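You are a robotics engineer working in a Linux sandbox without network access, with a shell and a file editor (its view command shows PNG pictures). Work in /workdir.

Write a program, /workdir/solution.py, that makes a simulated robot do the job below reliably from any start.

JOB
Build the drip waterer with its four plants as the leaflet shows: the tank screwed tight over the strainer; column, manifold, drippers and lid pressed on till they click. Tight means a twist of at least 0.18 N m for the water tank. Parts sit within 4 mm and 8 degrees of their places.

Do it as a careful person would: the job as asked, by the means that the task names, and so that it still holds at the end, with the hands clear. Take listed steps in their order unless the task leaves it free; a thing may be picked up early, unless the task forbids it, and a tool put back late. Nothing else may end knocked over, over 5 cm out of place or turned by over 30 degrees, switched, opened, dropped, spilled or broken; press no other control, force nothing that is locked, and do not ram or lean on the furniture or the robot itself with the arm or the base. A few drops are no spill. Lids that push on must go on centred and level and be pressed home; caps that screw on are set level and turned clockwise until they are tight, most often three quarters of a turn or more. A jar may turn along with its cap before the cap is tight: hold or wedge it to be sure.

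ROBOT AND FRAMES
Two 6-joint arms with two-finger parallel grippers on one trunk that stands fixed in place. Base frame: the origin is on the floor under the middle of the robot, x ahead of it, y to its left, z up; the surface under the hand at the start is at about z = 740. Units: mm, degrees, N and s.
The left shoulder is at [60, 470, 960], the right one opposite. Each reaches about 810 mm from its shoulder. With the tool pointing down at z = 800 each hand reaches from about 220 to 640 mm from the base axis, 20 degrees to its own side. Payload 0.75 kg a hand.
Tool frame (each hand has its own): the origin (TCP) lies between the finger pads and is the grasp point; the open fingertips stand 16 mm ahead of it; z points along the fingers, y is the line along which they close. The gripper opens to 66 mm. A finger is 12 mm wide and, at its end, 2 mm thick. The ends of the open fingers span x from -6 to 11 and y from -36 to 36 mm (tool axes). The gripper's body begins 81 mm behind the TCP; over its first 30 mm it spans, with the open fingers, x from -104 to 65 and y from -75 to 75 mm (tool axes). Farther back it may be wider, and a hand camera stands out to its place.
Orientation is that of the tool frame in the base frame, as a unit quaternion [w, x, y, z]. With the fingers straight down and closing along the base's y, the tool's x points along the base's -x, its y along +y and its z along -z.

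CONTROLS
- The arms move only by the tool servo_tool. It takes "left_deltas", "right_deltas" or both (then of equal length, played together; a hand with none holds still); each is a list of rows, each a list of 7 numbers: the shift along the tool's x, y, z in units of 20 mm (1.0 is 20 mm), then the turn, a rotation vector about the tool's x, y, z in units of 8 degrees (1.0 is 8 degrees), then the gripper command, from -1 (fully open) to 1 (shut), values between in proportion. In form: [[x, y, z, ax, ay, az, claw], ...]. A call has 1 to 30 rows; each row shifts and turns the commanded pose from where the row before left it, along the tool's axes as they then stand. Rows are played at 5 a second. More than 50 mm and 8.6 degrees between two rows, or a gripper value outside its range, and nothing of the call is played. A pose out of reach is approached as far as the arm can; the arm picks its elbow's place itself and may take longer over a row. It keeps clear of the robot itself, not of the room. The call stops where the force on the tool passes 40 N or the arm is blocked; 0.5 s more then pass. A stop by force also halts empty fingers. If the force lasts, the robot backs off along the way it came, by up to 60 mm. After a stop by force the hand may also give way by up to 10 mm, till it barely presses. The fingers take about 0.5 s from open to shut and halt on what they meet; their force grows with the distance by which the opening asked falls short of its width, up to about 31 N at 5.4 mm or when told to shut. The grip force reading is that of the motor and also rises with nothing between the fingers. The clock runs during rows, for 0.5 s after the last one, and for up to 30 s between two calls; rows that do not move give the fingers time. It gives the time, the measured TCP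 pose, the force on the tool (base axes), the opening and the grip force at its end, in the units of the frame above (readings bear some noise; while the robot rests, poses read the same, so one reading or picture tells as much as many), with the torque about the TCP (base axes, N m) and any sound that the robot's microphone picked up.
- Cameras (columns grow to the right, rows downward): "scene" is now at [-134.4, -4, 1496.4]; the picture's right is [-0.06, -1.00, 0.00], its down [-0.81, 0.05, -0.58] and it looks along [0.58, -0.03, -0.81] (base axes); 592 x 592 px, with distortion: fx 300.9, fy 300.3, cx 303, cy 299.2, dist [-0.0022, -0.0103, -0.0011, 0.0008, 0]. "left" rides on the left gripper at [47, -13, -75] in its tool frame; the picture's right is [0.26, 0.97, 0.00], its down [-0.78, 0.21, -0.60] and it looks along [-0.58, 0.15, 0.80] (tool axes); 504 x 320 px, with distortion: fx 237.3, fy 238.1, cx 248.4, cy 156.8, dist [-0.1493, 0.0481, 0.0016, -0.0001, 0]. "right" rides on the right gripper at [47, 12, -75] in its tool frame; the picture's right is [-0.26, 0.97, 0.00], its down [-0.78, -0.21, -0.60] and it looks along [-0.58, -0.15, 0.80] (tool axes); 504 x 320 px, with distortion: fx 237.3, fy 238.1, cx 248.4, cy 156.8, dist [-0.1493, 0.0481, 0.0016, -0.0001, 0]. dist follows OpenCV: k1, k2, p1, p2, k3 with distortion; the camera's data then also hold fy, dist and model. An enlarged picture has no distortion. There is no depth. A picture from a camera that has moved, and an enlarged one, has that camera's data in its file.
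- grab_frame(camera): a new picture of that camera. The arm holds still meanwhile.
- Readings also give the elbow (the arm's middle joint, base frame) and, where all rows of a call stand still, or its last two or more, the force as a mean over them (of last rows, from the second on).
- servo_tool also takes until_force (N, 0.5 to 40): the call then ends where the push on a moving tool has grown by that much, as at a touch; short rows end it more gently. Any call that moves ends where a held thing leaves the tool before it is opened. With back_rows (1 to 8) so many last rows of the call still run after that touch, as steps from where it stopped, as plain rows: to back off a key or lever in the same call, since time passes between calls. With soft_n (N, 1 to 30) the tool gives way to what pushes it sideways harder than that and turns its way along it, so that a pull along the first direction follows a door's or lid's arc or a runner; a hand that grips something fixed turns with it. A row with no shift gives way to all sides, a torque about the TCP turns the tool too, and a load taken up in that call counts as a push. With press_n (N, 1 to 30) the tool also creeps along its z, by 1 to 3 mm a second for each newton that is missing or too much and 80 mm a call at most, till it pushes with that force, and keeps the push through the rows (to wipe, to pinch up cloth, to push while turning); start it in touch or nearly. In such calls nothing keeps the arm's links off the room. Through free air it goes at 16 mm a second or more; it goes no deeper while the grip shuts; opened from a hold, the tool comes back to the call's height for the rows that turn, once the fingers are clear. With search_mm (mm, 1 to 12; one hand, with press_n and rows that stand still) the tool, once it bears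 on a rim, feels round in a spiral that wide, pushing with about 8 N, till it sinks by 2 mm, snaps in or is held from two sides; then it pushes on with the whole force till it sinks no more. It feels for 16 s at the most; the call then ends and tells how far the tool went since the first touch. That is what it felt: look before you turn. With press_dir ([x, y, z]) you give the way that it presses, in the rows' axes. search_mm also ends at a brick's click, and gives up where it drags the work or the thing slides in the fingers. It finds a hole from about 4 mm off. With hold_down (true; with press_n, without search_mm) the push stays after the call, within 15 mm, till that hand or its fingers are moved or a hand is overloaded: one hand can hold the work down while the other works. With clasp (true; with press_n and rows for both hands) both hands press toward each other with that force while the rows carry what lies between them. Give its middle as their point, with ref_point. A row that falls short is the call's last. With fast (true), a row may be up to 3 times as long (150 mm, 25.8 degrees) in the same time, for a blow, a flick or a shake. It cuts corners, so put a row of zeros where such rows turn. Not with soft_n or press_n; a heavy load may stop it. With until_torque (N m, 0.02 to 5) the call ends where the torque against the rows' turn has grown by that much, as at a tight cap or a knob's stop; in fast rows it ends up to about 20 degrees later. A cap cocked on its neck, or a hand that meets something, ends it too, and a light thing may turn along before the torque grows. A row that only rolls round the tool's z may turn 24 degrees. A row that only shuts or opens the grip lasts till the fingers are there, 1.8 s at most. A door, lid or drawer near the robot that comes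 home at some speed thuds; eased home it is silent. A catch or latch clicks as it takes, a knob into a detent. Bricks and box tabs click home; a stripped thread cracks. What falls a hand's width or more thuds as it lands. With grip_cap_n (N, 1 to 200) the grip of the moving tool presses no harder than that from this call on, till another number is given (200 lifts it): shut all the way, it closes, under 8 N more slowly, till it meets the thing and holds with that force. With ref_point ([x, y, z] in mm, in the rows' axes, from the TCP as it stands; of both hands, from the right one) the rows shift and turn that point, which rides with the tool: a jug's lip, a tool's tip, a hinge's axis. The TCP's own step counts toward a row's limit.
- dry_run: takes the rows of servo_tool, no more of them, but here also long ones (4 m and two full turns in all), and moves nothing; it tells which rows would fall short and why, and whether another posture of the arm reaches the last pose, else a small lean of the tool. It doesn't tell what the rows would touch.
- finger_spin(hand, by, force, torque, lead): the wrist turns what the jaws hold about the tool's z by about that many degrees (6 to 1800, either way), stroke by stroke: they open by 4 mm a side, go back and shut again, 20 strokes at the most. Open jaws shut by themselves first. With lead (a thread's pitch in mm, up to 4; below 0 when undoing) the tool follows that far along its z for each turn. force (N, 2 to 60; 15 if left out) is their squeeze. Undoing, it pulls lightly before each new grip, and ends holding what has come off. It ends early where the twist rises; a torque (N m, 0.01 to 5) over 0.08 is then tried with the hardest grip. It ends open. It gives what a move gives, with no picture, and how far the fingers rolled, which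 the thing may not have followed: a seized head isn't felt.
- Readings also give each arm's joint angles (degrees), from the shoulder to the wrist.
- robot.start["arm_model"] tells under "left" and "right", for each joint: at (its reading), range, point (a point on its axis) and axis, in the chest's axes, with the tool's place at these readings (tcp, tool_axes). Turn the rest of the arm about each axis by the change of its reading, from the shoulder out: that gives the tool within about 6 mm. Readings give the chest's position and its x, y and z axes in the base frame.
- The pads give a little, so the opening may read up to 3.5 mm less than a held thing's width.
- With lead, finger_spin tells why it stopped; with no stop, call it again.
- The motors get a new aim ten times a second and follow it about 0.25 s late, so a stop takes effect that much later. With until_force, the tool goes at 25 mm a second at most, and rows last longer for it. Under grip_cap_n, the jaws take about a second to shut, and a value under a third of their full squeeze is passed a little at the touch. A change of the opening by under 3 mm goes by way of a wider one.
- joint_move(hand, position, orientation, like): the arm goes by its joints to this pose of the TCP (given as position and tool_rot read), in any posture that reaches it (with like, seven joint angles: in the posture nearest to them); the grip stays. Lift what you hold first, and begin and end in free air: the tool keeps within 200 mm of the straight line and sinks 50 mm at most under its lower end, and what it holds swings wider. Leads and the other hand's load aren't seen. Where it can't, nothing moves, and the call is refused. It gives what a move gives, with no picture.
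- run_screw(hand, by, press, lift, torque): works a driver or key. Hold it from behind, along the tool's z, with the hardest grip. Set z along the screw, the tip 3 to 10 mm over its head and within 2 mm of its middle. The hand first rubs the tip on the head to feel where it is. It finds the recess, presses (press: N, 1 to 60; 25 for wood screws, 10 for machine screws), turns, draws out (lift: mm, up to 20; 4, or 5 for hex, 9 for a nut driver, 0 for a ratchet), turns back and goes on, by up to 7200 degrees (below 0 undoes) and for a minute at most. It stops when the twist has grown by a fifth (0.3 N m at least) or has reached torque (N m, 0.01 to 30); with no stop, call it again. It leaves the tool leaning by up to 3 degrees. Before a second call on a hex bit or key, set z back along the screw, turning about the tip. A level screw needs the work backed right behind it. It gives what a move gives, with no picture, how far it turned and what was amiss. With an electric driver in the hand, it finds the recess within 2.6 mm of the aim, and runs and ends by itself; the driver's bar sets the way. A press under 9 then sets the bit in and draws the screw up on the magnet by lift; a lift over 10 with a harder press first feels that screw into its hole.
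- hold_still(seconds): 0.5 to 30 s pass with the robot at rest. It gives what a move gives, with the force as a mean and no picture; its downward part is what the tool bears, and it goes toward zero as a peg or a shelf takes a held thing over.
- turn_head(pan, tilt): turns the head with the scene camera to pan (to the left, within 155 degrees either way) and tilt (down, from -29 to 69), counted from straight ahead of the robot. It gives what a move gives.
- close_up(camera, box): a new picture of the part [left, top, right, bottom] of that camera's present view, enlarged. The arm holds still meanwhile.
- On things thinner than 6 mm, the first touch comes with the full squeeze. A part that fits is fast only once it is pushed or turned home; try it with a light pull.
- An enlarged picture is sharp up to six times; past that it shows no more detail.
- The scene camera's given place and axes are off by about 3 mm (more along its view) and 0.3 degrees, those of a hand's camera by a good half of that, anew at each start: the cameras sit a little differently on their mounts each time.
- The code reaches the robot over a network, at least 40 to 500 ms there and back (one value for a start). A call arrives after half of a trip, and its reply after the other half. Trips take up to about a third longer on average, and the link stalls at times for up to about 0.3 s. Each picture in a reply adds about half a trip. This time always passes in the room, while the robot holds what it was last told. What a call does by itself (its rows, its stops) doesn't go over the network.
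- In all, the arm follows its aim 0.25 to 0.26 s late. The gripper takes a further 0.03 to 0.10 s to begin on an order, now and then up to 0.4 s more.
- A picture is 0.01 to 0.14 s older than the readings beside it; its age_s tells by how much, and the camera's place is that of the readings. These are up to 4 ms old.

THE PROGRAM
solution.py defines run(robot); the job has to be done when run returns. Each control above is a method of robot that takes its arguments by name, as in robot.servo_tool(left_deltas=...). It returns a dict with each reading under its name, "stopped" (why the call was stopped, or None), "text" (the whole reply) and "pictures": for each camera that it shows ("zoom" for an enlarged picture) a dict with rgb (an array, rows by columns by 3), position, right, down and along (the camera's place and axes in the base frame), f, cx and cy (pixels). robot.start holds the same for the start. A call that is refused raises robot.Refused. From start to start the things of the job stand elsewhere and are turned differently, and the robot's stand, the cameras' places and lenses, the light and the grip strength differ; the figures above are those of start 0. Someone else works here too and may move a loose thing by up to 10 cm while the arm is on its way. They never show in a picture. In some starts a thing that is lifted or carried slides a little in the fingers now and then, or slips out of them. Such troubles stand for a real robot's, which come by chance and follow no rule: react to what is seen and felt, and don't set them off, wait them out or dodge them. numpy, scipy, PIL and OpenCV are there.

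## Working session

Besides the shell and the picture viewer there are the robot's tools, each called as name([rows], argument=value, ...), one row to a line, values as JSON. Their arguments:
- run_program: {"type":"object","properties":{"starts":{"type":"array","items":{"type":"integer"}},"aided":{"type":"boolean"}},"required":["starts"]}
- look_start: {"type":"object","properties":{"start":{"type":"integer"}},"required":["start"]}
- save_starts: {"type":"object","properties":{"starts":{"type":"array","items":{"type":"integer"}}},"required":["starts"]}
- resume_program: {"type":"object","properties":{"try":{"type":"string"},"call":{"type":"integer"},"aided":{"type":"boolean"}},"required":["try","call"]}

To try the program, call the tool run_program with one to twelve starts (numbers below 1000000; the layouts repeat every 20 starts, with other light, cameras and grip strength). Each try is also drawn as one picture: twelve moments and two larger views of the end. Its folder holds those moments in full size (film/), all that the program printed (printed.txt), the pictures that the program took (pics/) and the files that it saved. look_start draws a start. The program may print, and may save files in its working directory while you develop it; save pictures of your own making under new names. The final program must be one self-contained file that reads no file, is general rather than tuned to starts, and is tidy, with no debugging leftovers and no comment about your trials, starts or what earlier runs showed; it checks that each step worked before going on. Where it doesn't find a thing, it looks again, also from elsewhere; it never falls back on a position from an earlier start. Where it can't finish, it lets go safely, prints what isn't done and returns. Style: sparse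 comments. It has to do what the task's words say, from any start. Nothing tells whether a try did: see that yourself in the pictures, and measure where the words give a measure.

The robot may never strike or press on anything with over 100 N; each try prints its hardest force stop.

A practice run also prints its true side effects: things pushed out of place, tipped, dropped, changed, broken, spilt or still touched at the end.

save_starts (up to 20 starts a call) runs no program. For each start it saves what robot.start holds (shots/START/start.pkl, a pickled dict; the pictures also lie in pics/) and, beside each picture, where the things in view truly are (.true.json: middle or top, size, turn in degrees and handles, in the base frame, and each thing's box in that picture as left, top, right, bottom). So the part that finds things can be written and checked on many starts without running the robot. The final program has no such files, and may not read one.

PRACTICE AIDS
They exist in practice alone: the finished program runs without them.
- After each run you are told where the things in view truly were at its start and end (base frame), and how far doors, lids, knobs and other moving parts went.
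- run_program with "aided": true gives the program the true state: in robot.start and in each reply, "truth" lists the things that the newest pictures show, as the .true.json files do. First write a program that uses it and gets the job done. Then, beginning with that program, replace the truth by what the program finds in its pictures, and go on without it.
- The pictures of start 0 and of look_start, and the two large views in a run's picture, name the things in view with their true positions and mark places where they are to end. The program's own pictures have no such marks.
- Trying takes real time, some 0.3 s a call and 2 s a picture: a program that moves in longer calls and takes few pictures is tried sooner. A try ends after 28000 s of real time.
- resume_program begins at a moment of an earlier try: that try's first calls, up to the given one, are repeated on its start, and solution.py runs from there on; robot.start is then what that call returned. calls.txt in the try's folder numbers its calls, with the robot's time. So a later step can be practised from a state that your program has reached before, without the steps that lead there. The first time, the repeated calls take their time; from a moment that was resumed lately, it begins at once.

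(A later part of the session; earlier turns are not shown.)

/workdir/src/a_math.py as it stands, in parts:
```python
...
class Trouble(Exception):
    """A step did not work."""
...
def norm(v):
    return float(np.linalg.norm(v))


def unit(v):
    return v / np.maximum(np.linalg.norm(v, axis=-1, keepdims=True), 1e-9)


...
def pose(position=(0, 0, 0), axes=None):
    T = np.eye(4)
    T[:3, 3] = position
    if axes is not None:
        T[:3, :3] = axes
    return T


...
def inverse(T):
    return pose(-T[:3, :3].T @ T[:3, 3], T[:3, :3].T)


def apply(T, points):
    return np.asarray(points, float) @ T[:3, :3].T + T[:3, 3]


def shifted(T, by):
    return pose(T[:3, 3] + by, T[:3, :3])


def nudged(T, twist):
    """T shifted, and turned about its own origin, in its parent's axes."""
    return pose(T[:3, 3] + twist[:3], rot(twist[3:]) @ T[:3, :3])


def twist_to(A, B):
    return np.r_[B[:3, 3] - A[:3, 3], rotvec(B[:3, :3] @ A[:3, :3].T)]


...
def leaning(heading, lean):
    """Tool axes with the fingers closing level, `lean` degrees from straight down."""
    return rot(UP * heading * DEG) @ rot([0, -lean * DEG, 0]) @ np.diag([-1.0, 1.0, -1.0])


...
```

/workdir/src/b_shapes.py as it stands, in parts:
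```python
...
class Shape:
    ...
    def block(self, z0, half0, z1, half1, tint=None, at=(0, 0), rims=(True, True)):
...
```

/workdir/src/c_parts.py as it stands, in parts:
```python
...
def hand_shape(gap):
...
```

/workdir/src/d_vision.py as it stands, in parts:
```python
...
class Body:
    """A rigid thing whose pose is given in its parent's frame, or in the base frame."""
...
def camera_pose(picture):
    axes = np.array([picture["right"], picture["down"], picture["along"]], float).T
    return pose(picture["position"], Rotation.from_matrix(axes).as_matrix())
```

```bash
cd /workdir; cat > src/e_arm.py <<'EOF'
# -------------------------------------------------------------------- arms

JOINTS = [0, 1, 3, 4, 5, 6]
OPEN = 66.0
STIFFNESS = np.array([3.0, 4.0, 4.0, 0.8, 1.1, 0.3]) / DEG  # N m per radian


class Arm:
    """One soft arm, steered by the true pose of its hand.

    Friction lets each joint rest anywhere in a band round its command, so a joint
    is commanded to the band's edge to move and to its middle to stay.
    """

    def __init__(self, job, side):
        self.job, self.side = job, side
        start = job.robot.start
        model = start["arm_model"][side]
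        chest = pose(start["chest position"], Rotation.from_matrix(np.array(start["chest axes"]).T).as_matrix())
        self.zero = np.array(model["at"])[JOINTS] * DEG
        self.limits = np.array(model["range"])[JOINTS].T * DEG
        self.points = apply(chest, np.array(model["point"])[JOINTS])
        self.axes = unit(np.array(model["axis"])[JOINTS] @ chest[:3, :3].T)
        self.tool = chest @ pose(model["tcp"], Rotation.from_matrix(np.array(model["tool_axes"]).T).as_matrix())
        self.shoulder = self.points[1]
        self.wrist = apply(inverse(self.tool), self.points[4])
        self.q, self.opening = self.zero, OPEN
        self.errors = np.zeros(self.error_terms(self.q).shape[1])
        self.doubt = np.eye(len(self.errors))
        self.hand = Body(side + " hand")
        self.hand.halo = 2.5
        self.read(start)
        self.command = self.forward(self.q)[0]
        self.camera = Body(side, None, inverse(self.command) @ camera_pose(start["pictures"][side]), self.hand)
        self.drift, self.widening = np.zeros(6), np.ones(6)
        self.last_way = np.zeros(6)

    def forward(self, q):
        """Tool pose, Jacobian, and a point on each joint's axis."""
        T, axes, points = np.eye(4), [], []
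        for axis, point, angle in zip(self.axes, self.points, q - self.zero):
            axes.append(T[:3, :3] @ axis)
            points.append(apply(T, point))
            R = rot(axis * angle)
            T = T @ pose(point - R @ point, R)
        T, axes, points = T @ self.tool, np.array(axes), np.array(points)
        return T, np.r_[np.cross(axes, T[:3, 3] - points).T, axes.T], points

    def gravity(self, q):
        """Rough torque of the links' weight about each joint, in N m."""
        T, J, p = self.forward(q)
        links = ((1, 8.0, 0.3 * p[1] + 0.7 * p[2]), (2, 3.5, (p[2] + p[3]) / 2),
                 (3, 4.0, (p[3] + p[4]) / 2), (5, 7.0, apply(T, [-10, 0, -110])))
        return sum((J[3:].T * np.cross(middle - p, -weight * UP)).sum(1) * (np.arange(6) <= last)
                   for last, weight, middle in links) / 1000

    def error_terms(self, q):
        """The hand's twist for one deviation of each cause: zeros, sag, scale, tool, mount, lengths."""
        T, J, p = self.forward(q)
        R, zero, one = T[:3, :3], np.zeros((3, 3)), np.eye(3)
        return np.hstack([
            J * DEG * [0.5, 1.0, 1.5, 1.5, 2.0, 1.5],
            J * DEG * self.gravity(q) * [0, 0.08, 0.4, 1.5, 1.5, 1.5],
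            J * (q - self.zero) * 0.004,
            np.block([[2.0 * R, zero], [zero, DEG * R]]),
            np.block([[3.0 * one, 0.5 * DEG * np.cross(one, T[:3, 3] - p[1]).T], [zero, 0.5 * DEG * one]]),
            np.r_[unit(p[[2, 4]] - p[[1, 2]]).T, zero[:, :2]]])

    def true_pose(self, q):
        return nudged(self.forward(q)[0], self.error_terms(q) @ self.errors)

    def uncertainty(self, scatter):
        H = self.error_terms(self.q)
        return H @ self.doubt @ H.T + scatter

    def learn(self, prior, posterior):
        """Takes over what a fit found out about the hand's pose."""
        gain = self.doubt @ self.error_terms(self.q).T @ np.linalg.inv(prior)
        self.errors = self.errors + gain @ twist_to(self.true_pose(self.q), self.hand.pose)
        self.doubt = self.doubt - gain @ (prior - posterior) @ gain.T

    def read(self, reply):
        w, x, y, z = reply[self.side + "_tool_rot"]
        seen = pose(reply[self.side + "_position"], Rotation.from_quat([x, y, z, w]).as_matrix())
        q = np.array(reply[self.side + "_joint angles"])[JOINTS] * DEG
        T, J, _ = self.forward(q)
        weight = np.array([0.01] * 3 + [1.0] * 3)
        self.q = q + np.linalg.lstsq(np.r_[J * weight[:, None], np.eye(6)],
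                                     np.r_[twist_to(T, seen) * weight, np.zeros(6)], rcond=None)[0]
        self.gap = reply[self.side + "_finger_gap"]
        self.force = np.array(reply.get(self.side + "_mean force", reply[self.side + "_force"]), float)
        self.torque = np.array(reply[self.side + "_torque"], float)
        self.hand.local, self.hand.shape = self.true_pose(self.q), hand_shape(self.gap)

    def heading_to(self, point):
        return np.arctan2(point[1] - self.shoulder[1], point[0] - self.shoulder[0]) / DEG

    def stretch(self, T):
        return norm(apply(T, self.wrist) - self.shoulder)

    def solve(self, T, q):
        """The joint readings, near q, at which the hand truly is at T."""
        for _ in range(3):
            aim = nudged(T, -self.error_terms(q) @ self.errors)
            for _ in range(40):
                now, J, _ = self.forward(q)
                weight = np.array([0.005] * 3 + [1.0] * 3)
                A, miss = J * weight[:, None], twist_to(now, aim) * weight
                if norm(miss) < 2e-5:
                    break
                step = np.linalg.solve(A.T @ A + 1e-5 * np.eye(6), A.T @ miss)
                q = q + step / max(1, norm(step) / 0.3)
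        if norm(miss) > 0.005 or (q < self.limits[0]).any() or (q > self.limits[1]).any():
            raise Trouble(f"the {self.side} arm cannot reach {T[:3, 3].round()}")
        return q

    def band(self, q):
        """Middle and half width of the band in which each joint rests round its command."""
        load = self.gravity(q)
        middle = load * [0, 0.08, 0, 0.4, 0.4, 0] * DEG + self.drift
        half = (np.array([0.17, 0.45, 0.42, 0.22, 0.24, 0.3]) + abs(load) * [0, 0.09, 0, 0, 0, 0]) * DEG
        return middle, half * self.widening

    def commanded(self, q, way):
        middle, half = self.band(q)
        return q - middle + way * half

    def rows_to(self, T):
        twist = twist_to(self.command, T)
        n = int(max(norm(twist[:3]) / 48, norm(twist[3:]) / DEG / 8.2)) + 1
        rows, claw = [], float(np.clip(1 - 2 * self.opening / OPEN, -1, 1))
        for _ in range(n):
            back = self.command[:3, :3].T
            rows.append([*map(float, back @ twist[:3] / n / 20), *map(float, back @ twist[3:] / n / DEG / 8), claw])
            self.command = nudged(self.command, twist / n)
        return rows

    def send(self, commands, **options):
        """Plays joint commands; says whether all of them were played."""
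        rows = [row for q in commands for row in self.rows_to(self.forward(q)[0])]
        size = -(-len(rows) // -(-len(rows) // 30))
        for k in range(0, len(rows), size):
            reply = self.job.call("servo_tool", **{self.side + "_deltas": rows[k:k + size]}, **options)
            if reply["stopped"]:
                self.command = self.forward(self.q)[0]
                return False
        return True

    def follow(self, path, relax=True):
        """Takes the joints along a path, and notes where the friction band turned out to be."""
        start, steps = self.q, np.diff([self.q] + path, axis=0)
        ways = np.sign(steps) * (abs(steps).sum(0) > 0.015 * DEG)
        commands = [self.commanded(q, way) for q, way in zip(path, ways)]
        commands += commands[-1:] * SETTLE_ROWS + [self.commanded(path[-1], RELAX * ways[-1])] * relax
        if not self.send(commands):
            return False
        way, miss = ways[-1], self.q - path[-1]
        stuck = (way * (self.q - start) < 0.02 * DEG) & (way * miss < -0.02 * DEG)
        miss = np.clip(miss - 0.05 * DEG * way * stuck, -0.6 * DEG, 0.6 * DEG) * abs(way)
        turned = (way * self.last_way < 0) & (norm(path[-1] - start) < 8 * DEG)
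        self.drift = self.drift + miss * np.where(turned, 0.5, 0.8)
        self.widening = np.clip(self.widening * (1 - 0.4 * turned * way * miss / self.band(self.q)[1]), 0.4, 2.2)
        self.last_way = np.where(way != 0, way, self.last_way)
        return True

    def path_through(self, poses, step):
        path, q, here = [], self.q, self.true_pose(self.q)
        for T in poses:
            twist = twist_to(here, T)
            n = int(1.3 * max(norm(twist[:3]) / step, norm(twist[3:]) / DEG / 6.5)) + 1
            for s in np.arange(1, n + 1) / n:
                q = self.solve(nudged(here, twist * (0.4 * s + 0.6 * s * s * (3 - 2 * s))), q)
                path.append(q)
            here = T
        return path

    def move(self, *poses, step=30.0):
        if not self.follow(self.path_through(poses, step)):
            raise Trouble(f"the {self.side} arm was stopped on its way")

    def settle(self, T, point=(0, 0, 0), within=0.5, tries=5):
        """Trims the joints till a point of the hand is where T puts it."""
        aim = apply(T, point)
        for _ in range(tries):
            here = self.true_pose(self.q)
            miss, turn = aim - apply(here, point), twist_to(here, T)[3:]
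            if norm(turn) > (0.5 + within / 2) * DEG:
                q = self.solve(T, self.q)
            elif norm(miss * [1, 1, 0.5]) > within:
                J = self.forward(self.q)[1]
                rate = J[:3, :3] + np.cross(J[3:, :3].T, here[:3, :3] @ point).T
                q = self.q + np.r_[np.linalg.solve(rate, miss), 0, 0, 0]
            else:
                return True
            self.follow([q])
        return False

    def grip(self, opening, **options):
        self.opening = opening
        self.job.call("servo_tool", **{self.side + "_deltas": self.rows_to(self.command) * 3}, **options)


SETTLE_ROWS = 2
RELAX = 0.3


EOF
cat src/[a-e]_*.py > solution.py; cat >> solution.py <<'EOF'
import pickle
np.set_printoptions(suppress=True,linewidth=200,precision=2)
class Job:
    def __init__(s,robot):
        s.robot=robot; s.arms=[Arm(s,h) for h in ('left','right')]; s.out=open('log.txt','w'); s.log=[]; s.n=0
    def call(s,name,**kw):
        r=getattr(s.robot,name)(**kw); s.n+=1
        for a in s.arms: a.read(r)
        if r['stopped']: print('STOP',r['stopped'],file=s.out)
        s.r=r; s.log.append((r,[a.command for a in s.arms],[a.q for a in s.arms])); return r
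def run(robot):
    global SETTLE_ROWS,RELAX
    j=Job(robot); L,R=j.arms; rng=np.random.default_rng(0)
    L.move(pose([330,480,1000],leaning(0,0)))
    P=np.array([525,-15,900.]); R.move(pose(P,leaning(R.heading_to(P),42)))
    for SETTLE_ROWS,RELAX in [(2,.3),(0,1),(4,.3)]:
        for i in range(8):
            T=pose(P+rng.normal(size=3)*(3 if i%4 else 15),leaning(R.heading_to(P),42)); n=len(j.log); R.move(T); R.settle(T,within=.4)
            print(SETTLE_ROWS,RELAX,[(R.forward(l[2][1])[0][:3,3]-T[:3,3]).round(1).tolist() for l in j.log[n:]],file=j.out)
        q=R.q; j.call('hold_still',seconds=3); print('creep',R.hand.at-R.forward(q)[0][:3,3],R.drift/DEG,R.widening,file=j.out)
    SETTLE_ROWS,RELAX=2,.3
    for g in [50,30,10,0]: R.grip(g); print('gap',g,R.gap,file=j.out)
    P=np.array([385,-15,775.]); A=leaning(R.heading_to(P),40); R.move(pose(P+[0,0,80],A),pose(P,A)); R.settle(pose(P,A))
    T=pose(P-[0,0,18],A); R.follow(R.path_through([T],4)); q0=R.q; J=R.forward(q0)[1]; j.mark=len(j.log)
    for F in [5,10,15,20]:
        qc=R.commanded(q0,0)+J.T@[0,0,-F/1000,0,0,0]/STIFFNESS+[0,1.1*DEG,0,0,0,0]; R.send([qc]*3)
        print('F',F,R.hand.at,R.force,R.torque,(R.q-qc)/DEG,file=j.out)
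    for k,d in [(1,-1),(2,.5),(2,-.5),(4,1),(4,-1),(0,.7),(0,-.7),(3,2),(3,-2)]:
        q=qc.copy(); q[k]+=d*DEG; R.send([q]*3); print(k,d,R.hand.at,R.force,R.torque,(R.q-q)/DEG,file=j.out)
    R.move(pose(P+[0,0,50],A))
    P=np.array([525,-50,780.]); A=leaning(90,45); R.move(pose(P+[0,0,110],A)); P[1]=-15; R.grip(60); R.move(pose(P+[0,0,110],leaning(0,50)),pose(P+[0,0,40],leaning(0,50)),pose(P,leaning(0,50))); R.grip(0); q0=R.q
    for d in [.5,1,1.5,2,3]:
        q=R.commanded(q0,0); q[0]+=d*DEG; R.send([q]*3); print('base',d,R.hand.at,R.force,R.torque,R.gap,file=j.out)
    R.send([R.commanded(R.q,0)]*2); R.grip(60); R.move(shifted(R.hand.pose,[0,0,100]),pose([400,-100,950],leaning(20,20)))
    print([t for t in robot.grab_frame(camera='right')['truth'] if 'base' in t['name']],file=j.out)
    pickle.dump((j.log,j.mark),open('log.pkl','wb')); j.out.close()
EOF
```

```text
(no output)
```

run_program(starts=[1], aided=true)

```text
start 1: the program ran to its end; ended at 269 s after 166 calls; force stops 0; side effects: none; picture: runs/007_start1/film.png
truly, at the start (base frame, mm): potted jade plant middle [488.0, 349.0, 783.0], turned -93.0 degrees; potted jade plant middle [483.0, 270.0, 783.0], turned -93.0 degrees; potted jade plant middle [588.0, 344.0, 783.0], turned -93.0 degrees; potted jade plant middle [583.0, 264.0, 783.0], turned -93.0 degrees; yellow strainer middle [416.0, -451.0, 778.0], turned -90.0 degrees; square column middle [529.0, 192.0, 797.0], turned -93.0 degrees; cross manifold middle [571.0, -391.0, 768.0], turned -90.0 degrees; red dripper middle [416.0, -251.0, 772.0], turned -90.0 degrees; red dripper middle [416.0, -301.0, 772.0], turned -90.0 degrees; red dripper middle [416.0, -351.0, 772.0], turned -90.0 degrees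; red dripper middle [416.0, -401.0, 772.0], turned -90.0 degrees; water tank middle [626.0, -251.0, 789.0], turned -90.0 degrees; tank lid middle [506.0, -251.0, 763.0], turned -90.0 degrees; waterer base middle [525.0, -15.0, 757.0], turned -90.0 degrees; waterer parts board middle [526.0, -351.0, 758.0], turned -90.0 degrees; waterer pot board middle [533.0, 267.0, 754.0], turned -93.0 degrees
truly, at the end (base frame, mm): potted jade plant middle [488.0, 349.0, 783.0], turned -93.0 degrees; potted jade plant middle [483.0, 270.0, 783.0], turned -93.0 degrees; potted jade plant middle [588.0, 344.0, 783.0], turned -93.0 degrees; potted jade plant middle [583.0, 264.0, 783.0], turned -93.0 degrees; yellow strainer middle [416.0, -451.0, 778.0], turned -90.0 degrees; square column middle [529.0, 192.0, 797.0], turned -93.0 degrees; cross manifold middle [571.0, -391.0, 768.0], turned -90.0 degrees; red dripper middle [416.0, -251.0, 772.0], turned -90.0 degrees; red dripper middle [416.0, -301.0, 772.0], turned -90.0 degrees; red dripper middle [416.0, -351.0, 772.0], turned -90.0 degrees; red dripper middle [416.0, -401.0, 772.0], turned -90.0 degrees; water tank middle [626.0, -251.0, 789.0], turned -90.0 degrees; tank lid middle [506.0, -251.0, 763.0], turned -90.0 degrees; waterer base middle [519.0, -12.0, 757.0], turned -90.0 degrees; waterer parts board middle [526.0, -351.0, 758.0], turned -90.0 degrees; waterer pot board middle [533.0, 267.0, 754.0], turned -93.0 degrees
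```

```bash
cd /workdir; cat $(ls -d runs/*/ | tail -1)log.txt | tr -d ',' | tr -s ' '
```

```text
2 0.3 [[-0.2 -0.1 -0.9] [-0.7 0.8 1.2] [-0.7 0.4 -1.5] [0.1 0.4 0.8] [-0.9 -0.9 -2.2] [0.5 -0.5 -0.3]]
2 0.3 [[-0.1 0.1 -0.1]]
2 0.3 [[0.3 1.3 1.8] [0.5 -0.8 -1.3] [0.5 0.0 -0.2] [0.2 1.4 1.3] [0.2 -0.3 -0.4]]
2 0.3 [[1.3 -0.4 0.3] [-0.4 0.5 0.2] [0.6 -1.3 -0.3] [-0.6 -0.1 -0.5] [-0.4 -0.1 -0.3] [0.3 0.9 1.0]]
2 0.3 [[1.5 -0.6 1.4] [-0.4 0.1 -0.6] [-0.6 0.9 0.4] [-1.1 -0.6 -0.9] [-1.1 0.3 -0.7] [-0.5 -0.3 -1.5]]
2 0.3 [[-1.2 -0.5 -0.1] [-0.4 0.7 -0.7] [0.5 0.7 0.2] [0.7 -0.0 1.5] [-0.5 -1.2 -1.0] [0.6 1.4 -0.2]]
2 0.3 [[1.4 -0.9 0.5] [0.6 -0.5 0.0] [1.2 -0.2 2.1] [-0.5 -1.3 -3.8] [-0.1 -0.1 1.5] [0.5 1.0 3.5]]
2 0.3 [[0.4 -1.2 -1.6] [0.4 -0.4 0.4] [0.4 -0.6 0.2] [-0.4 -0.1 -2.3] [-0.5 0.7 0.6] [0.4 -1.3 -0.3]]
creep [-0.08 0.21 0.21] [ 0.08 0.38 -0.41 0.2 0.05 -0.15] [0.83 1.02 0.6 0.4 0.4 0.82]
0 1 [[-1.1 -1.3 -3.3] [0.4 0.2 1.3] [0.2 0.5 0.9] [0.1 -0.6 -0.4] [0.1 -0.3 -0.3]]
0 1 [[1.0 0.5 2.4] [-1.3 0.1 -2.1] [1.2 2.0 4.6] [0.7 0.6 -0.1] [1.4 0.4 0.6] [-0.6 0.4 0.5]]
0 1 [[2.1 -0.0 1.8] [-0.4 0.2 -2.2] [0.0 -1.2 -0.2] [0.5 -0.3 0.3] [-0.6 -0.9 -1.6] [-1.1 -0.6 -0.7]]
0 1 [[-1.2 0.4 -0.2] [0.3 1.5 -0.2] [-0.6 0.1 1.2] [-1.1 -1.2 -2.6] [-0.8 -0.9 -1.3] [0.7 0.3 2.0]]
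0 1 [[-0.6 -1.5 0.7] [-0.8 0.7 0.6] [0.8 0.4 0.2] [0.1 -0.5 -0.9] [-0.1 0.5 1.4] [-1.3 -0.7 -2.1]]
0 1 [[-1.0 -1.0 -2.2] [0.1 0.1 -0.2]]
0 1 [[0.7 -0.1 1.2] [-0.9 -0.8 -2.6] [-0.5 0.2 0.1] [1.0 -0.4 0.8] [1.0 0.1 -0.6] [0.6 0.1 0.5]]
0 1 [[0.7 -0.2 1.1] [-0.3 -0.5 -1.0] [-0.6 -0.4 -1.3] [-0.3 0.2 -0.1]]
creep [0.81 0.14 1.68] [-0. 0.36 -0.24 0.18 0.02 -0.18] [0.75 1.01 0.8 0.4 1.04 0.4 ]
4 0.3 [[-0.3 -0.0 -0.9] [0.4 1.0 1.5] [-0.6 0.2 -0.7] [1.3 0.4 2.6] [-2.0 -0.4 -4.9] [-0.2 -0.4 -1.7]]
4 0.3 [[0.8 0.6 3.9] [-1.5 -0.4 -1.8] [-0.6 0.5 -0.7] [0.9 -0.1 0.7] [-1.0 1.1 1.8] [-0.3 -0.1 -0.5]]
4 0.3 [[0.7 -0.5 -1.1] [-0.2 0.8 2.2] [-1.2 1.3 -0.3] [-1.3 0.9 -0.2] [-0.1 -0.7 -0.8] [-1.0 0.6 -0.3]]
4 0.3 [[-0.4 0.7 0.9] [-1.4 0.4 -1.8] [0.1 -0.4 -0.1] [-0.2 0.8 0.7] [1.3 -0.8 0.8] [-0.7 0.2 -0.4]]
4 0.3 [[1.4 0.8 -1.0] [-0.5 1.1 -0.5] [-1.6 -0.2 0.1] [-0.3 0.1 -1.3] [0.7 0.7 1.8] [0.3 -0.6 0.6]]
4 0.3 [[-1.1 1.2 -0.5] [0.3 -0.0 0.4]]
4 0.3 [[-1.1 0.9 0.3] [0.1 0.7 0.5] [-0.0 1.0 0.4] [0.3 1.1 0.4] [0.9 -0.2 1.6] [-0.1 0.4 -1.4]]
4 0.3 [[1.8 1.0 2.1] [0.3 -0.3 -0.4] [-0.3 1.5 1.9] [-0.1 0.6 1.5] [-0.2 0.0 0.9] [-0.2 -0.3 -1.7]]
creep [0.51 0.13 0.19] [-0.08 0.23 -0.18 0.4 0.06 -0.24] [0.52 0.93 0.4 0.4 0.72 0.72]
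gap 50 50.0
gap 30 30.1
gap 10 10.1
gap 0 0.0
F 5 [384.66 -15.77 759.94] [ 0.77 1.73 11.8 ] [-0.35 0.28 -0.03] [ 0.02 -1.64 -0.52 -1.02 -0.2 0.9 ]
F 10 [384.59 -15.66 759.85] [ 0.64 0.8 16.5 ] [ 0.16 -0.15 0.03] [ 0.04 -2.32 -0.89 -0.82 -0.89 0.7 ]
F 15 [384.47 -15.64 759.84] [ 1.5 2.25 18.97] [ 0.69 -0.41 -0.05] [ 0.05 -3.02 -1.28 -0.42 -1.47 0.3 ]
F 20 [384.37 -15.63 759.85] [ 4.71 7.48 22.01] [ 0.52 -0.32 -0.1 ] [ 0.06 -3.73 -1.69 -0.52 -1.98 0.3 ]
1 -1 [384.34 -15.87 759.92] [ 5.77 7.77 14.4 ] [ 0.78 -0.59 0.02] [ 0.06 -2.77 -1.74 0.67 -1.73 -0.81]
2 0.5 [384.15 -15.86 759.82] [12.08 16.23 20.47] [-0.24 0.13 0.04] [ 0.08 -3.76 -2.22 1.57 -1.74 -1.71]
2 -0.5 [384.34 -15.87 759.82] [-0.32 0.15 21.63] [ 0.74 -0.52 -0.07] [ 0.06 -3.75 -1.33 1.96 -1.52 -2.12]
4 1 [384.38 -15.86 759.82] [ 4.29 6.17 21.7 ] [ 0.8 -0.6 -0.11] [ 0.05 -3.75 -1.88 1.58 -2.41 -1.8 ]
4 -1 [384.28 -15.75 759.73] [ 6.48 8.19 25.1 ] [-0.32 0.29 0. ] [ 0.09 -3.73 -1.57 2.88 -1.23 -3.11]
0 0.7 [384.26 -15.86 759.83] [ 2.55 0.77 23.99] [ 0.72 -0.57 -0.1 ] [-0.62 -3.76 -1.61 2.95 -2.05 -3.14]
0 -0.7 [384.35 -15.96 759.81] [ 3.24 7.52 22.23] [0.09 0. 0.09] [ 0.77 -3.76 -1.7 4.25 -1.81 -4.13]
3 2 [384.45 -15.98 759.81] [ 7.84 7.87 23.55] [ 0.15 -0.15 0.03] [ 0.07 -3.75 -1.72 3.27 -1.79 -3.82]
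3 -2 [384.18 -15.76 759.84] [ 2.55 4.05 22.48] [ 0.7 -0.44 -0.12] [ 0.09 -3.76 -1.72 5.59 -1.79 -5.19]
base 0.5 [522.51 -11.7 779.44] [ -6.04 -15. -0.05] [0.41 0.02 0.67] 33.8
base 1 [522.54 -11.59 779.55] [ -4.96 -17.14 -0.83] [ 0.48 -0.16 0.55] 33.8
base 1.5 [522.42 -11.6 779.61] [ -2.86 -17.97 -0.27] [0.58 0.19 0.5 ] 34.0
base 2 [521.37 -11.34 779.63] [ 4.23 -7.67 -1.71] [-0.04 0.13 -0.27] 34.0
base 3 [516.73 -6.66 779.82] [ 8.86 -3.74 -2.44] [ 0.3 0.08 -0.06] 34.0
[{'name': 'waterer base' 'centre': [519.0 -12.0 757.0] 'size': [212.0 212.0 34.0] 'yaw': -90.0 'tilt': 0 'foot_top_z': [740.0 774.0]}]
```

```bash
cd /workdir && ls && wc -l src/* *.py
```

```text
cal.pkl
kin.py
lib.py
mont.py
pics
pshapes.py
runs
shots
solution.py
src
start0
t1.py
t2.py
t3.py
v
   91 src/a_math.py
  111 src/b_shapes.py
   68 src/c_parts.py
  257 src/d_vision.py
  206 src/e_arm.py
   49 src/x_head.py
   28 kin.py
   12 lib.py
   13 mont.py
  103 pshapes.py
  769 solution.py
   30 t1.py
   21 t2.py
   12 t3.py
 1770 total
```

```bash
cd /workdir && cat src/a_math.py src/b_shapes.py src/c_parts.py
```

```text
"""Builds the drip waterer: column, pots, manifold, drippers, strainer, tank, lid.

Parts and hands are located by fitting edge models to the pictures of the head
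and hand cameras; the same fits teach each arm how far it is from its readings.
"""
import cv2
import numpy as np
from scipy.spatial import ConvexHull
from scipy.spatial.transform import Rotation

UP = np.array([0.0, 0.0, 1.0])
DEG = np.pi / 180


class Trouble(Exception):
    """A step did not work."""


# ---------------------------------------------------------------- geometry

def norm(v):
    return float(np.linalg.norm(v))


def unit(v):
    return v / np.maximum(np.linalg.norm(v, axis=-1, keepdims=True), 1e-9)


def rot(vector):
    return cv2.Rodrigues(np.array(vector, float))[0]


def rotvec(matrix):
    return Rotation.from_matrix(matrix).as_rotvec()


def pose(position=(0, 0, 0), axes=None):
    T = np.eye(4)
    T[:3, 3] = position
    if axes is not None:
        T[:3, :3] = axes
    return T


def upright(position, yaw=0.0):
    return pose(position, rot(UP * yaw * DEG))


def inverse(T):
    return pose(-T[:3, :3].T @ T[:3, 3], T[:3, :3].T)


def apply(T, points):
    return np.asarray(points, float) @ T[:3, :3].T + T[:3, 3]


def shifted(T, by):
    return pose(T[:3, 3] + by, T[:3, :3])


def nudged(T, twist):
    """T shifted, and turned about its own origin, in its parent's axes."""
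    return pose(T[:3, 3] + twist[:3], rot(twist[3:]) @ T[:3, :3])


def twist_to(A, B):
    return np.r_[B[:3, 3] - A[:3, 3], rotvec(B[:3, :3] @ A[:3, :3].T)]


def yaw_of(T):
    return np.arctan2(T[1, 0] - T[0, 1], T[0, 0] + T[1, 1]) / DEG


def tilt_of(T):
    return np.arccos(np.clip(T[2, 2], -1, 1)) / DEG


def wrap(angle, period=360.0):
    return (angle + period / 2) % period - period / 2


def leaning(heading, lean):
    """Tool axes with the fingers closing level, `lean` degrees from straight down."""
    return rot(UP * heading * DEG) @ rot([0, -lean * DEG, 0]) @ np.diag([-1.0, 1.0, -1.0])


def spread(x, y, z, rx, ry, rz):
    """Covariance of a twist, from deviations in mm and degrees."""
    return np.diag(np.array([x, y, z, rx * DEG, ry * DEG, rz * DEG]) ** 2)


# ------------------------------------------------------------------ shapes

ANY, GREEN, GREY, WHITE, BLACK, RED, YELLOW, BLUE, WOOD, LEAF = range(10)
EDGE_STEP = 1.0


class Shape:
    """Sample points on a part's edges, and the convex solids that can hide them."""

    def __init__(self):
        self.edges, self.cones, self.solids = [], [], []

    def line(self, a, b, tint):
        self.edges.append(line_samples(np.array(a, float), np.array(b, float), tint))
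        return self

    def circle(self, z, r, tint, at=(0, 0)):
        a = np.linspace(0, 2 * np.pi, int(2 * np.pi * r / EDGE_STEP), endpoint=False)
        c, s, o = np.cos(a), np.sin(a), np.zeros_like(a)
        self.edges.append(np.c_[at[0] + r * c, at[1] + r * s, o + z, -s, c, o, o + tint])
        return self

    def frame(self, z, half, tint, at=(0, 0)):
        corners = rectangle(z, half, at)
        for k in range(4):
            self.line(corners[k - 1], corners[k], tint)
        return self

    def solid(self, vertices):
        vertices = np.array(vertices, float)
        planes = np.unique(ConvexHull(vertices).equations.round(5), axis=0)
        middle = vertices.mean(0)
        self.solids.append((planes, middle, np.linalg.norm(vertices - middle, axis=1).max(), vertices))
        return self

    def cone(self, z0, r0, z1, r1, tint=None, at=(0, 0), rims=(True, True), opaque=True):
        if opaque:
            a = np.arange(20) * np.pi / 10
            self.solid([[at[0] + r * np.cos(t), at[1] + r * np.sin(t), z]
                        for z, r in ((z0, r0), (z1, r1)) for t in a])
        if tint is not None:
            self.cones.append((z0, r0, z1, r1, tint, np.array(at, float)))
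            for drawn, z, r in zip(rims, (z0, z1), (r0, r1)):
                if drawn:
                    self.circle(z, r, tint, at)
        return self

    def block(self, z0, half0, z1, half1, tint=None, at=(0, 0), rims=(True, True)):
        low, high = rectangle(z0, half0, at), rectangle(z1, half1, at)
        self.solid(np.r_[low, high])
        if tint is not None:
            for a, b in zip(low, high):
                self.line(a, b, tint)
            for drawn, z, half in zip(rims, (z0, z1), (half0, half1)):
                if drawn:
                    self.frame(z, half, tint, at)
        return self

    def samples(self, eye):
        """Rows of point, tangent and tint: the edges, and the outlines seen from `eye`."""
        rows = [np.zeros((0, 7))] + self.edges
        for z0, r0, z1, r1, tint, at in self.cones:
            away = eye[:2] - at
            cos = (r0 + (r1 - r0) * (eye[2] - z0) / (z1 - z0)) / max(norm(away), 1e-6)
            if abs(cos) < 0.98:
                for side in (-1, 1):
                    a = np.arctan2(away[1], away[0]) + side * np.arccos(cos)
                    out = np.array([np.cos(a), np.sin(a)])
                    rows.append(line_samples(np.r_[at + r0 * out, z0], np.r_[at + r1 * out, z1], tint))
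        return np.concatenate(rows)

    def hides(self, eye, points, grow=-0.15):
        rays = eye - points
        length = np.linalg.norm(rays, axis=1)
        rays = rays / length[:, None]
        hidden = np.zeros(len(points), bool)
        for planes, middle, radius, _ in self.solids:
            along = np.clip(((middle - points) * rays).sum(1), 0, length)
            miss = np.linalg.norm(points + along[:, None] * rays - middle, axis=1)
            near = np.flatnonzero((miss < radius + grow + 1) & ~hidden)
            if len(near):
                rate = rays[near] @ planes[:, :3].T + 1e-9
                t = (grow - points[near] @ planes[:, :3].T - planes[:, 3]) / rate
                enter = np.where(rate < 0, t, 0).max(1)
                leave = np.minimum(np.where(rate > 0, t, np.inf).min(1), length[near])
                hidden[near] = leave > np.maximum(enter, 0)
        return hidden

    def distance(self, points):
        """A lower bound of each point's distance from the solids; below 0 inside."""
        return np.min([(points @ p[:, :3].T + p[:, 3]).max(1) for p, *_ in self.solids], axis=0)

    def vertices(self):
        return np.concatenate([s[3] for s in self.solids])


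def line_samples(a, b, tint):
    n = max(1, round(norm(b - a) / EDGE_STEP))
    t = (np.arange(n)[:, None] + 0.5) / n
    return np.c_[a + t * (b - a), np.tile(np.r_[unit(b - a), tint], (n, 1))]


def rectangle(z, half, at):
    a, b = np.broadcast_to(half, 2)
    return np.array([[at[0] + i * a, at[1] + j * b, z] for i, j in ((1, 1), (-1, 1), (-1, -1), (1, -1))], float)


def compass(radius):
    return [(radius, 0), (0, radius), (-radius, 0), (0, -radius)]


def base_shape():
    s = Shape().cone(0, 106, 8, 106, GREEN, rims=(False, True))
    s.block(8, 17, 34, 17, GREEN).frame(34, 8.3, GREEN)
    for at in compass(70):
        s.cone(8, 24.7, 20, 24.7, GREEN, at).circle(20, 20.7, GREEN, at)
    return s


def column_shape():
    s = Shape().block(0, 6, 3, 8, GREY).block(3, 8, 18, 8, GREY, rims=(False, False))
    return s.block(18, 11, 78, 11, GREY).block(78, 8, 89, 8, GREY).block(89, 8, 92, 6, GREY, rims=(False, True))


def pot_shape():
    s = Shape().cone(0, 17.5, 33, 21.5, ANY, rims=(True, False)).cone(33, 23, 42, 23, WHITE)
    return s.circle(42, 20.5, WHITE).cone(44, 19, 68, 17)


def manifold_shape():
    s = Shape().block(0, 14, 14, 14, BLACK, rims=(True, False)).block(14, 20, 28, 20, BLACK)
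    for at in compass(51):
        half = (31, 9) if at[0] else (9, 31)
        s.block(16, half, 28, half, BLACK, at)
    for at in compass(70):
        s.circle(28, 3.5, BLACK, at)
    return s.cone(28, 14, 38, 14, BLACK, rims=(False, True)).circle(38, 6.5, BLACK)


def dripper_shape():
    s = Shape().cone(0, 1, 8, 3.2, BLACK, rims=(False, False)).cone(8, 3.2, 26, 3.2, BLACK, rims=(False, False))
    return s.cone(26, 8, 42, 8, RED)


def strainer_shape():
    s = Shape().cone(0, 4, 4, 6, ANY, rims=(True, False)).cone(4, 6, 17, 6, ANY, rims=(False, False))
    return s.cone(17, 10.5, 20, 10.5, YELLOW).cone(20, 6, 37, 6, YELLOW)


def tank_shape():
    s = Shape().cone(0, 20, 12, 20, BLUE, rims=(True, False)).cone(12, 27, 16, 27, BLUE)
    s.circle(16, 12, BLUE).circle(80, 23.7, BLUE)
    return s.cone(76, 27, 80, 27, BLUE, opaque=False).cone(16, 27, 76, 27, ANY, rims=(False, False), opaque=False)


def lid_shape():
    s = Shape().cone(0, 20, 10, 23.5, BLUE, rims=(True, False))
    return s.cone(10, 27.5, 14, 27.5, BLUE).cone(14, 9, 28, 9, BLUE)


def pot_board_shape():
    return Shape().block(0, (100, 120), 9, (100, 120), WOOD).block(9, 21, 29, 21, WOOD, (0, -75))


def parts_board_shape():
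    s = Shape().block(0, (150, 140), 9, (150, 140), WOOD)
    return s.block(9, (15, 120), 37, (15, 120), WOOD, (-110, 0))


def hand_shape(gap):
    s = Shape()
    for side in (-1, 1):
        s.solid([[x, side * (gap / 2 + y), z]
                 for z, xs, thick in ((16, (-2.5, 9), 2), (-50, (-29, 27), 20), (-62, (-29, 27), 22))
                 for x in xs for y in (0, thick)])
    s.block(-111, (33, 75), -81, (33, 75)).block(-200, 30, -111, 30)
    return s.block(-140, (40, 22), -100, (40, 22), at=(-70, 0))
```

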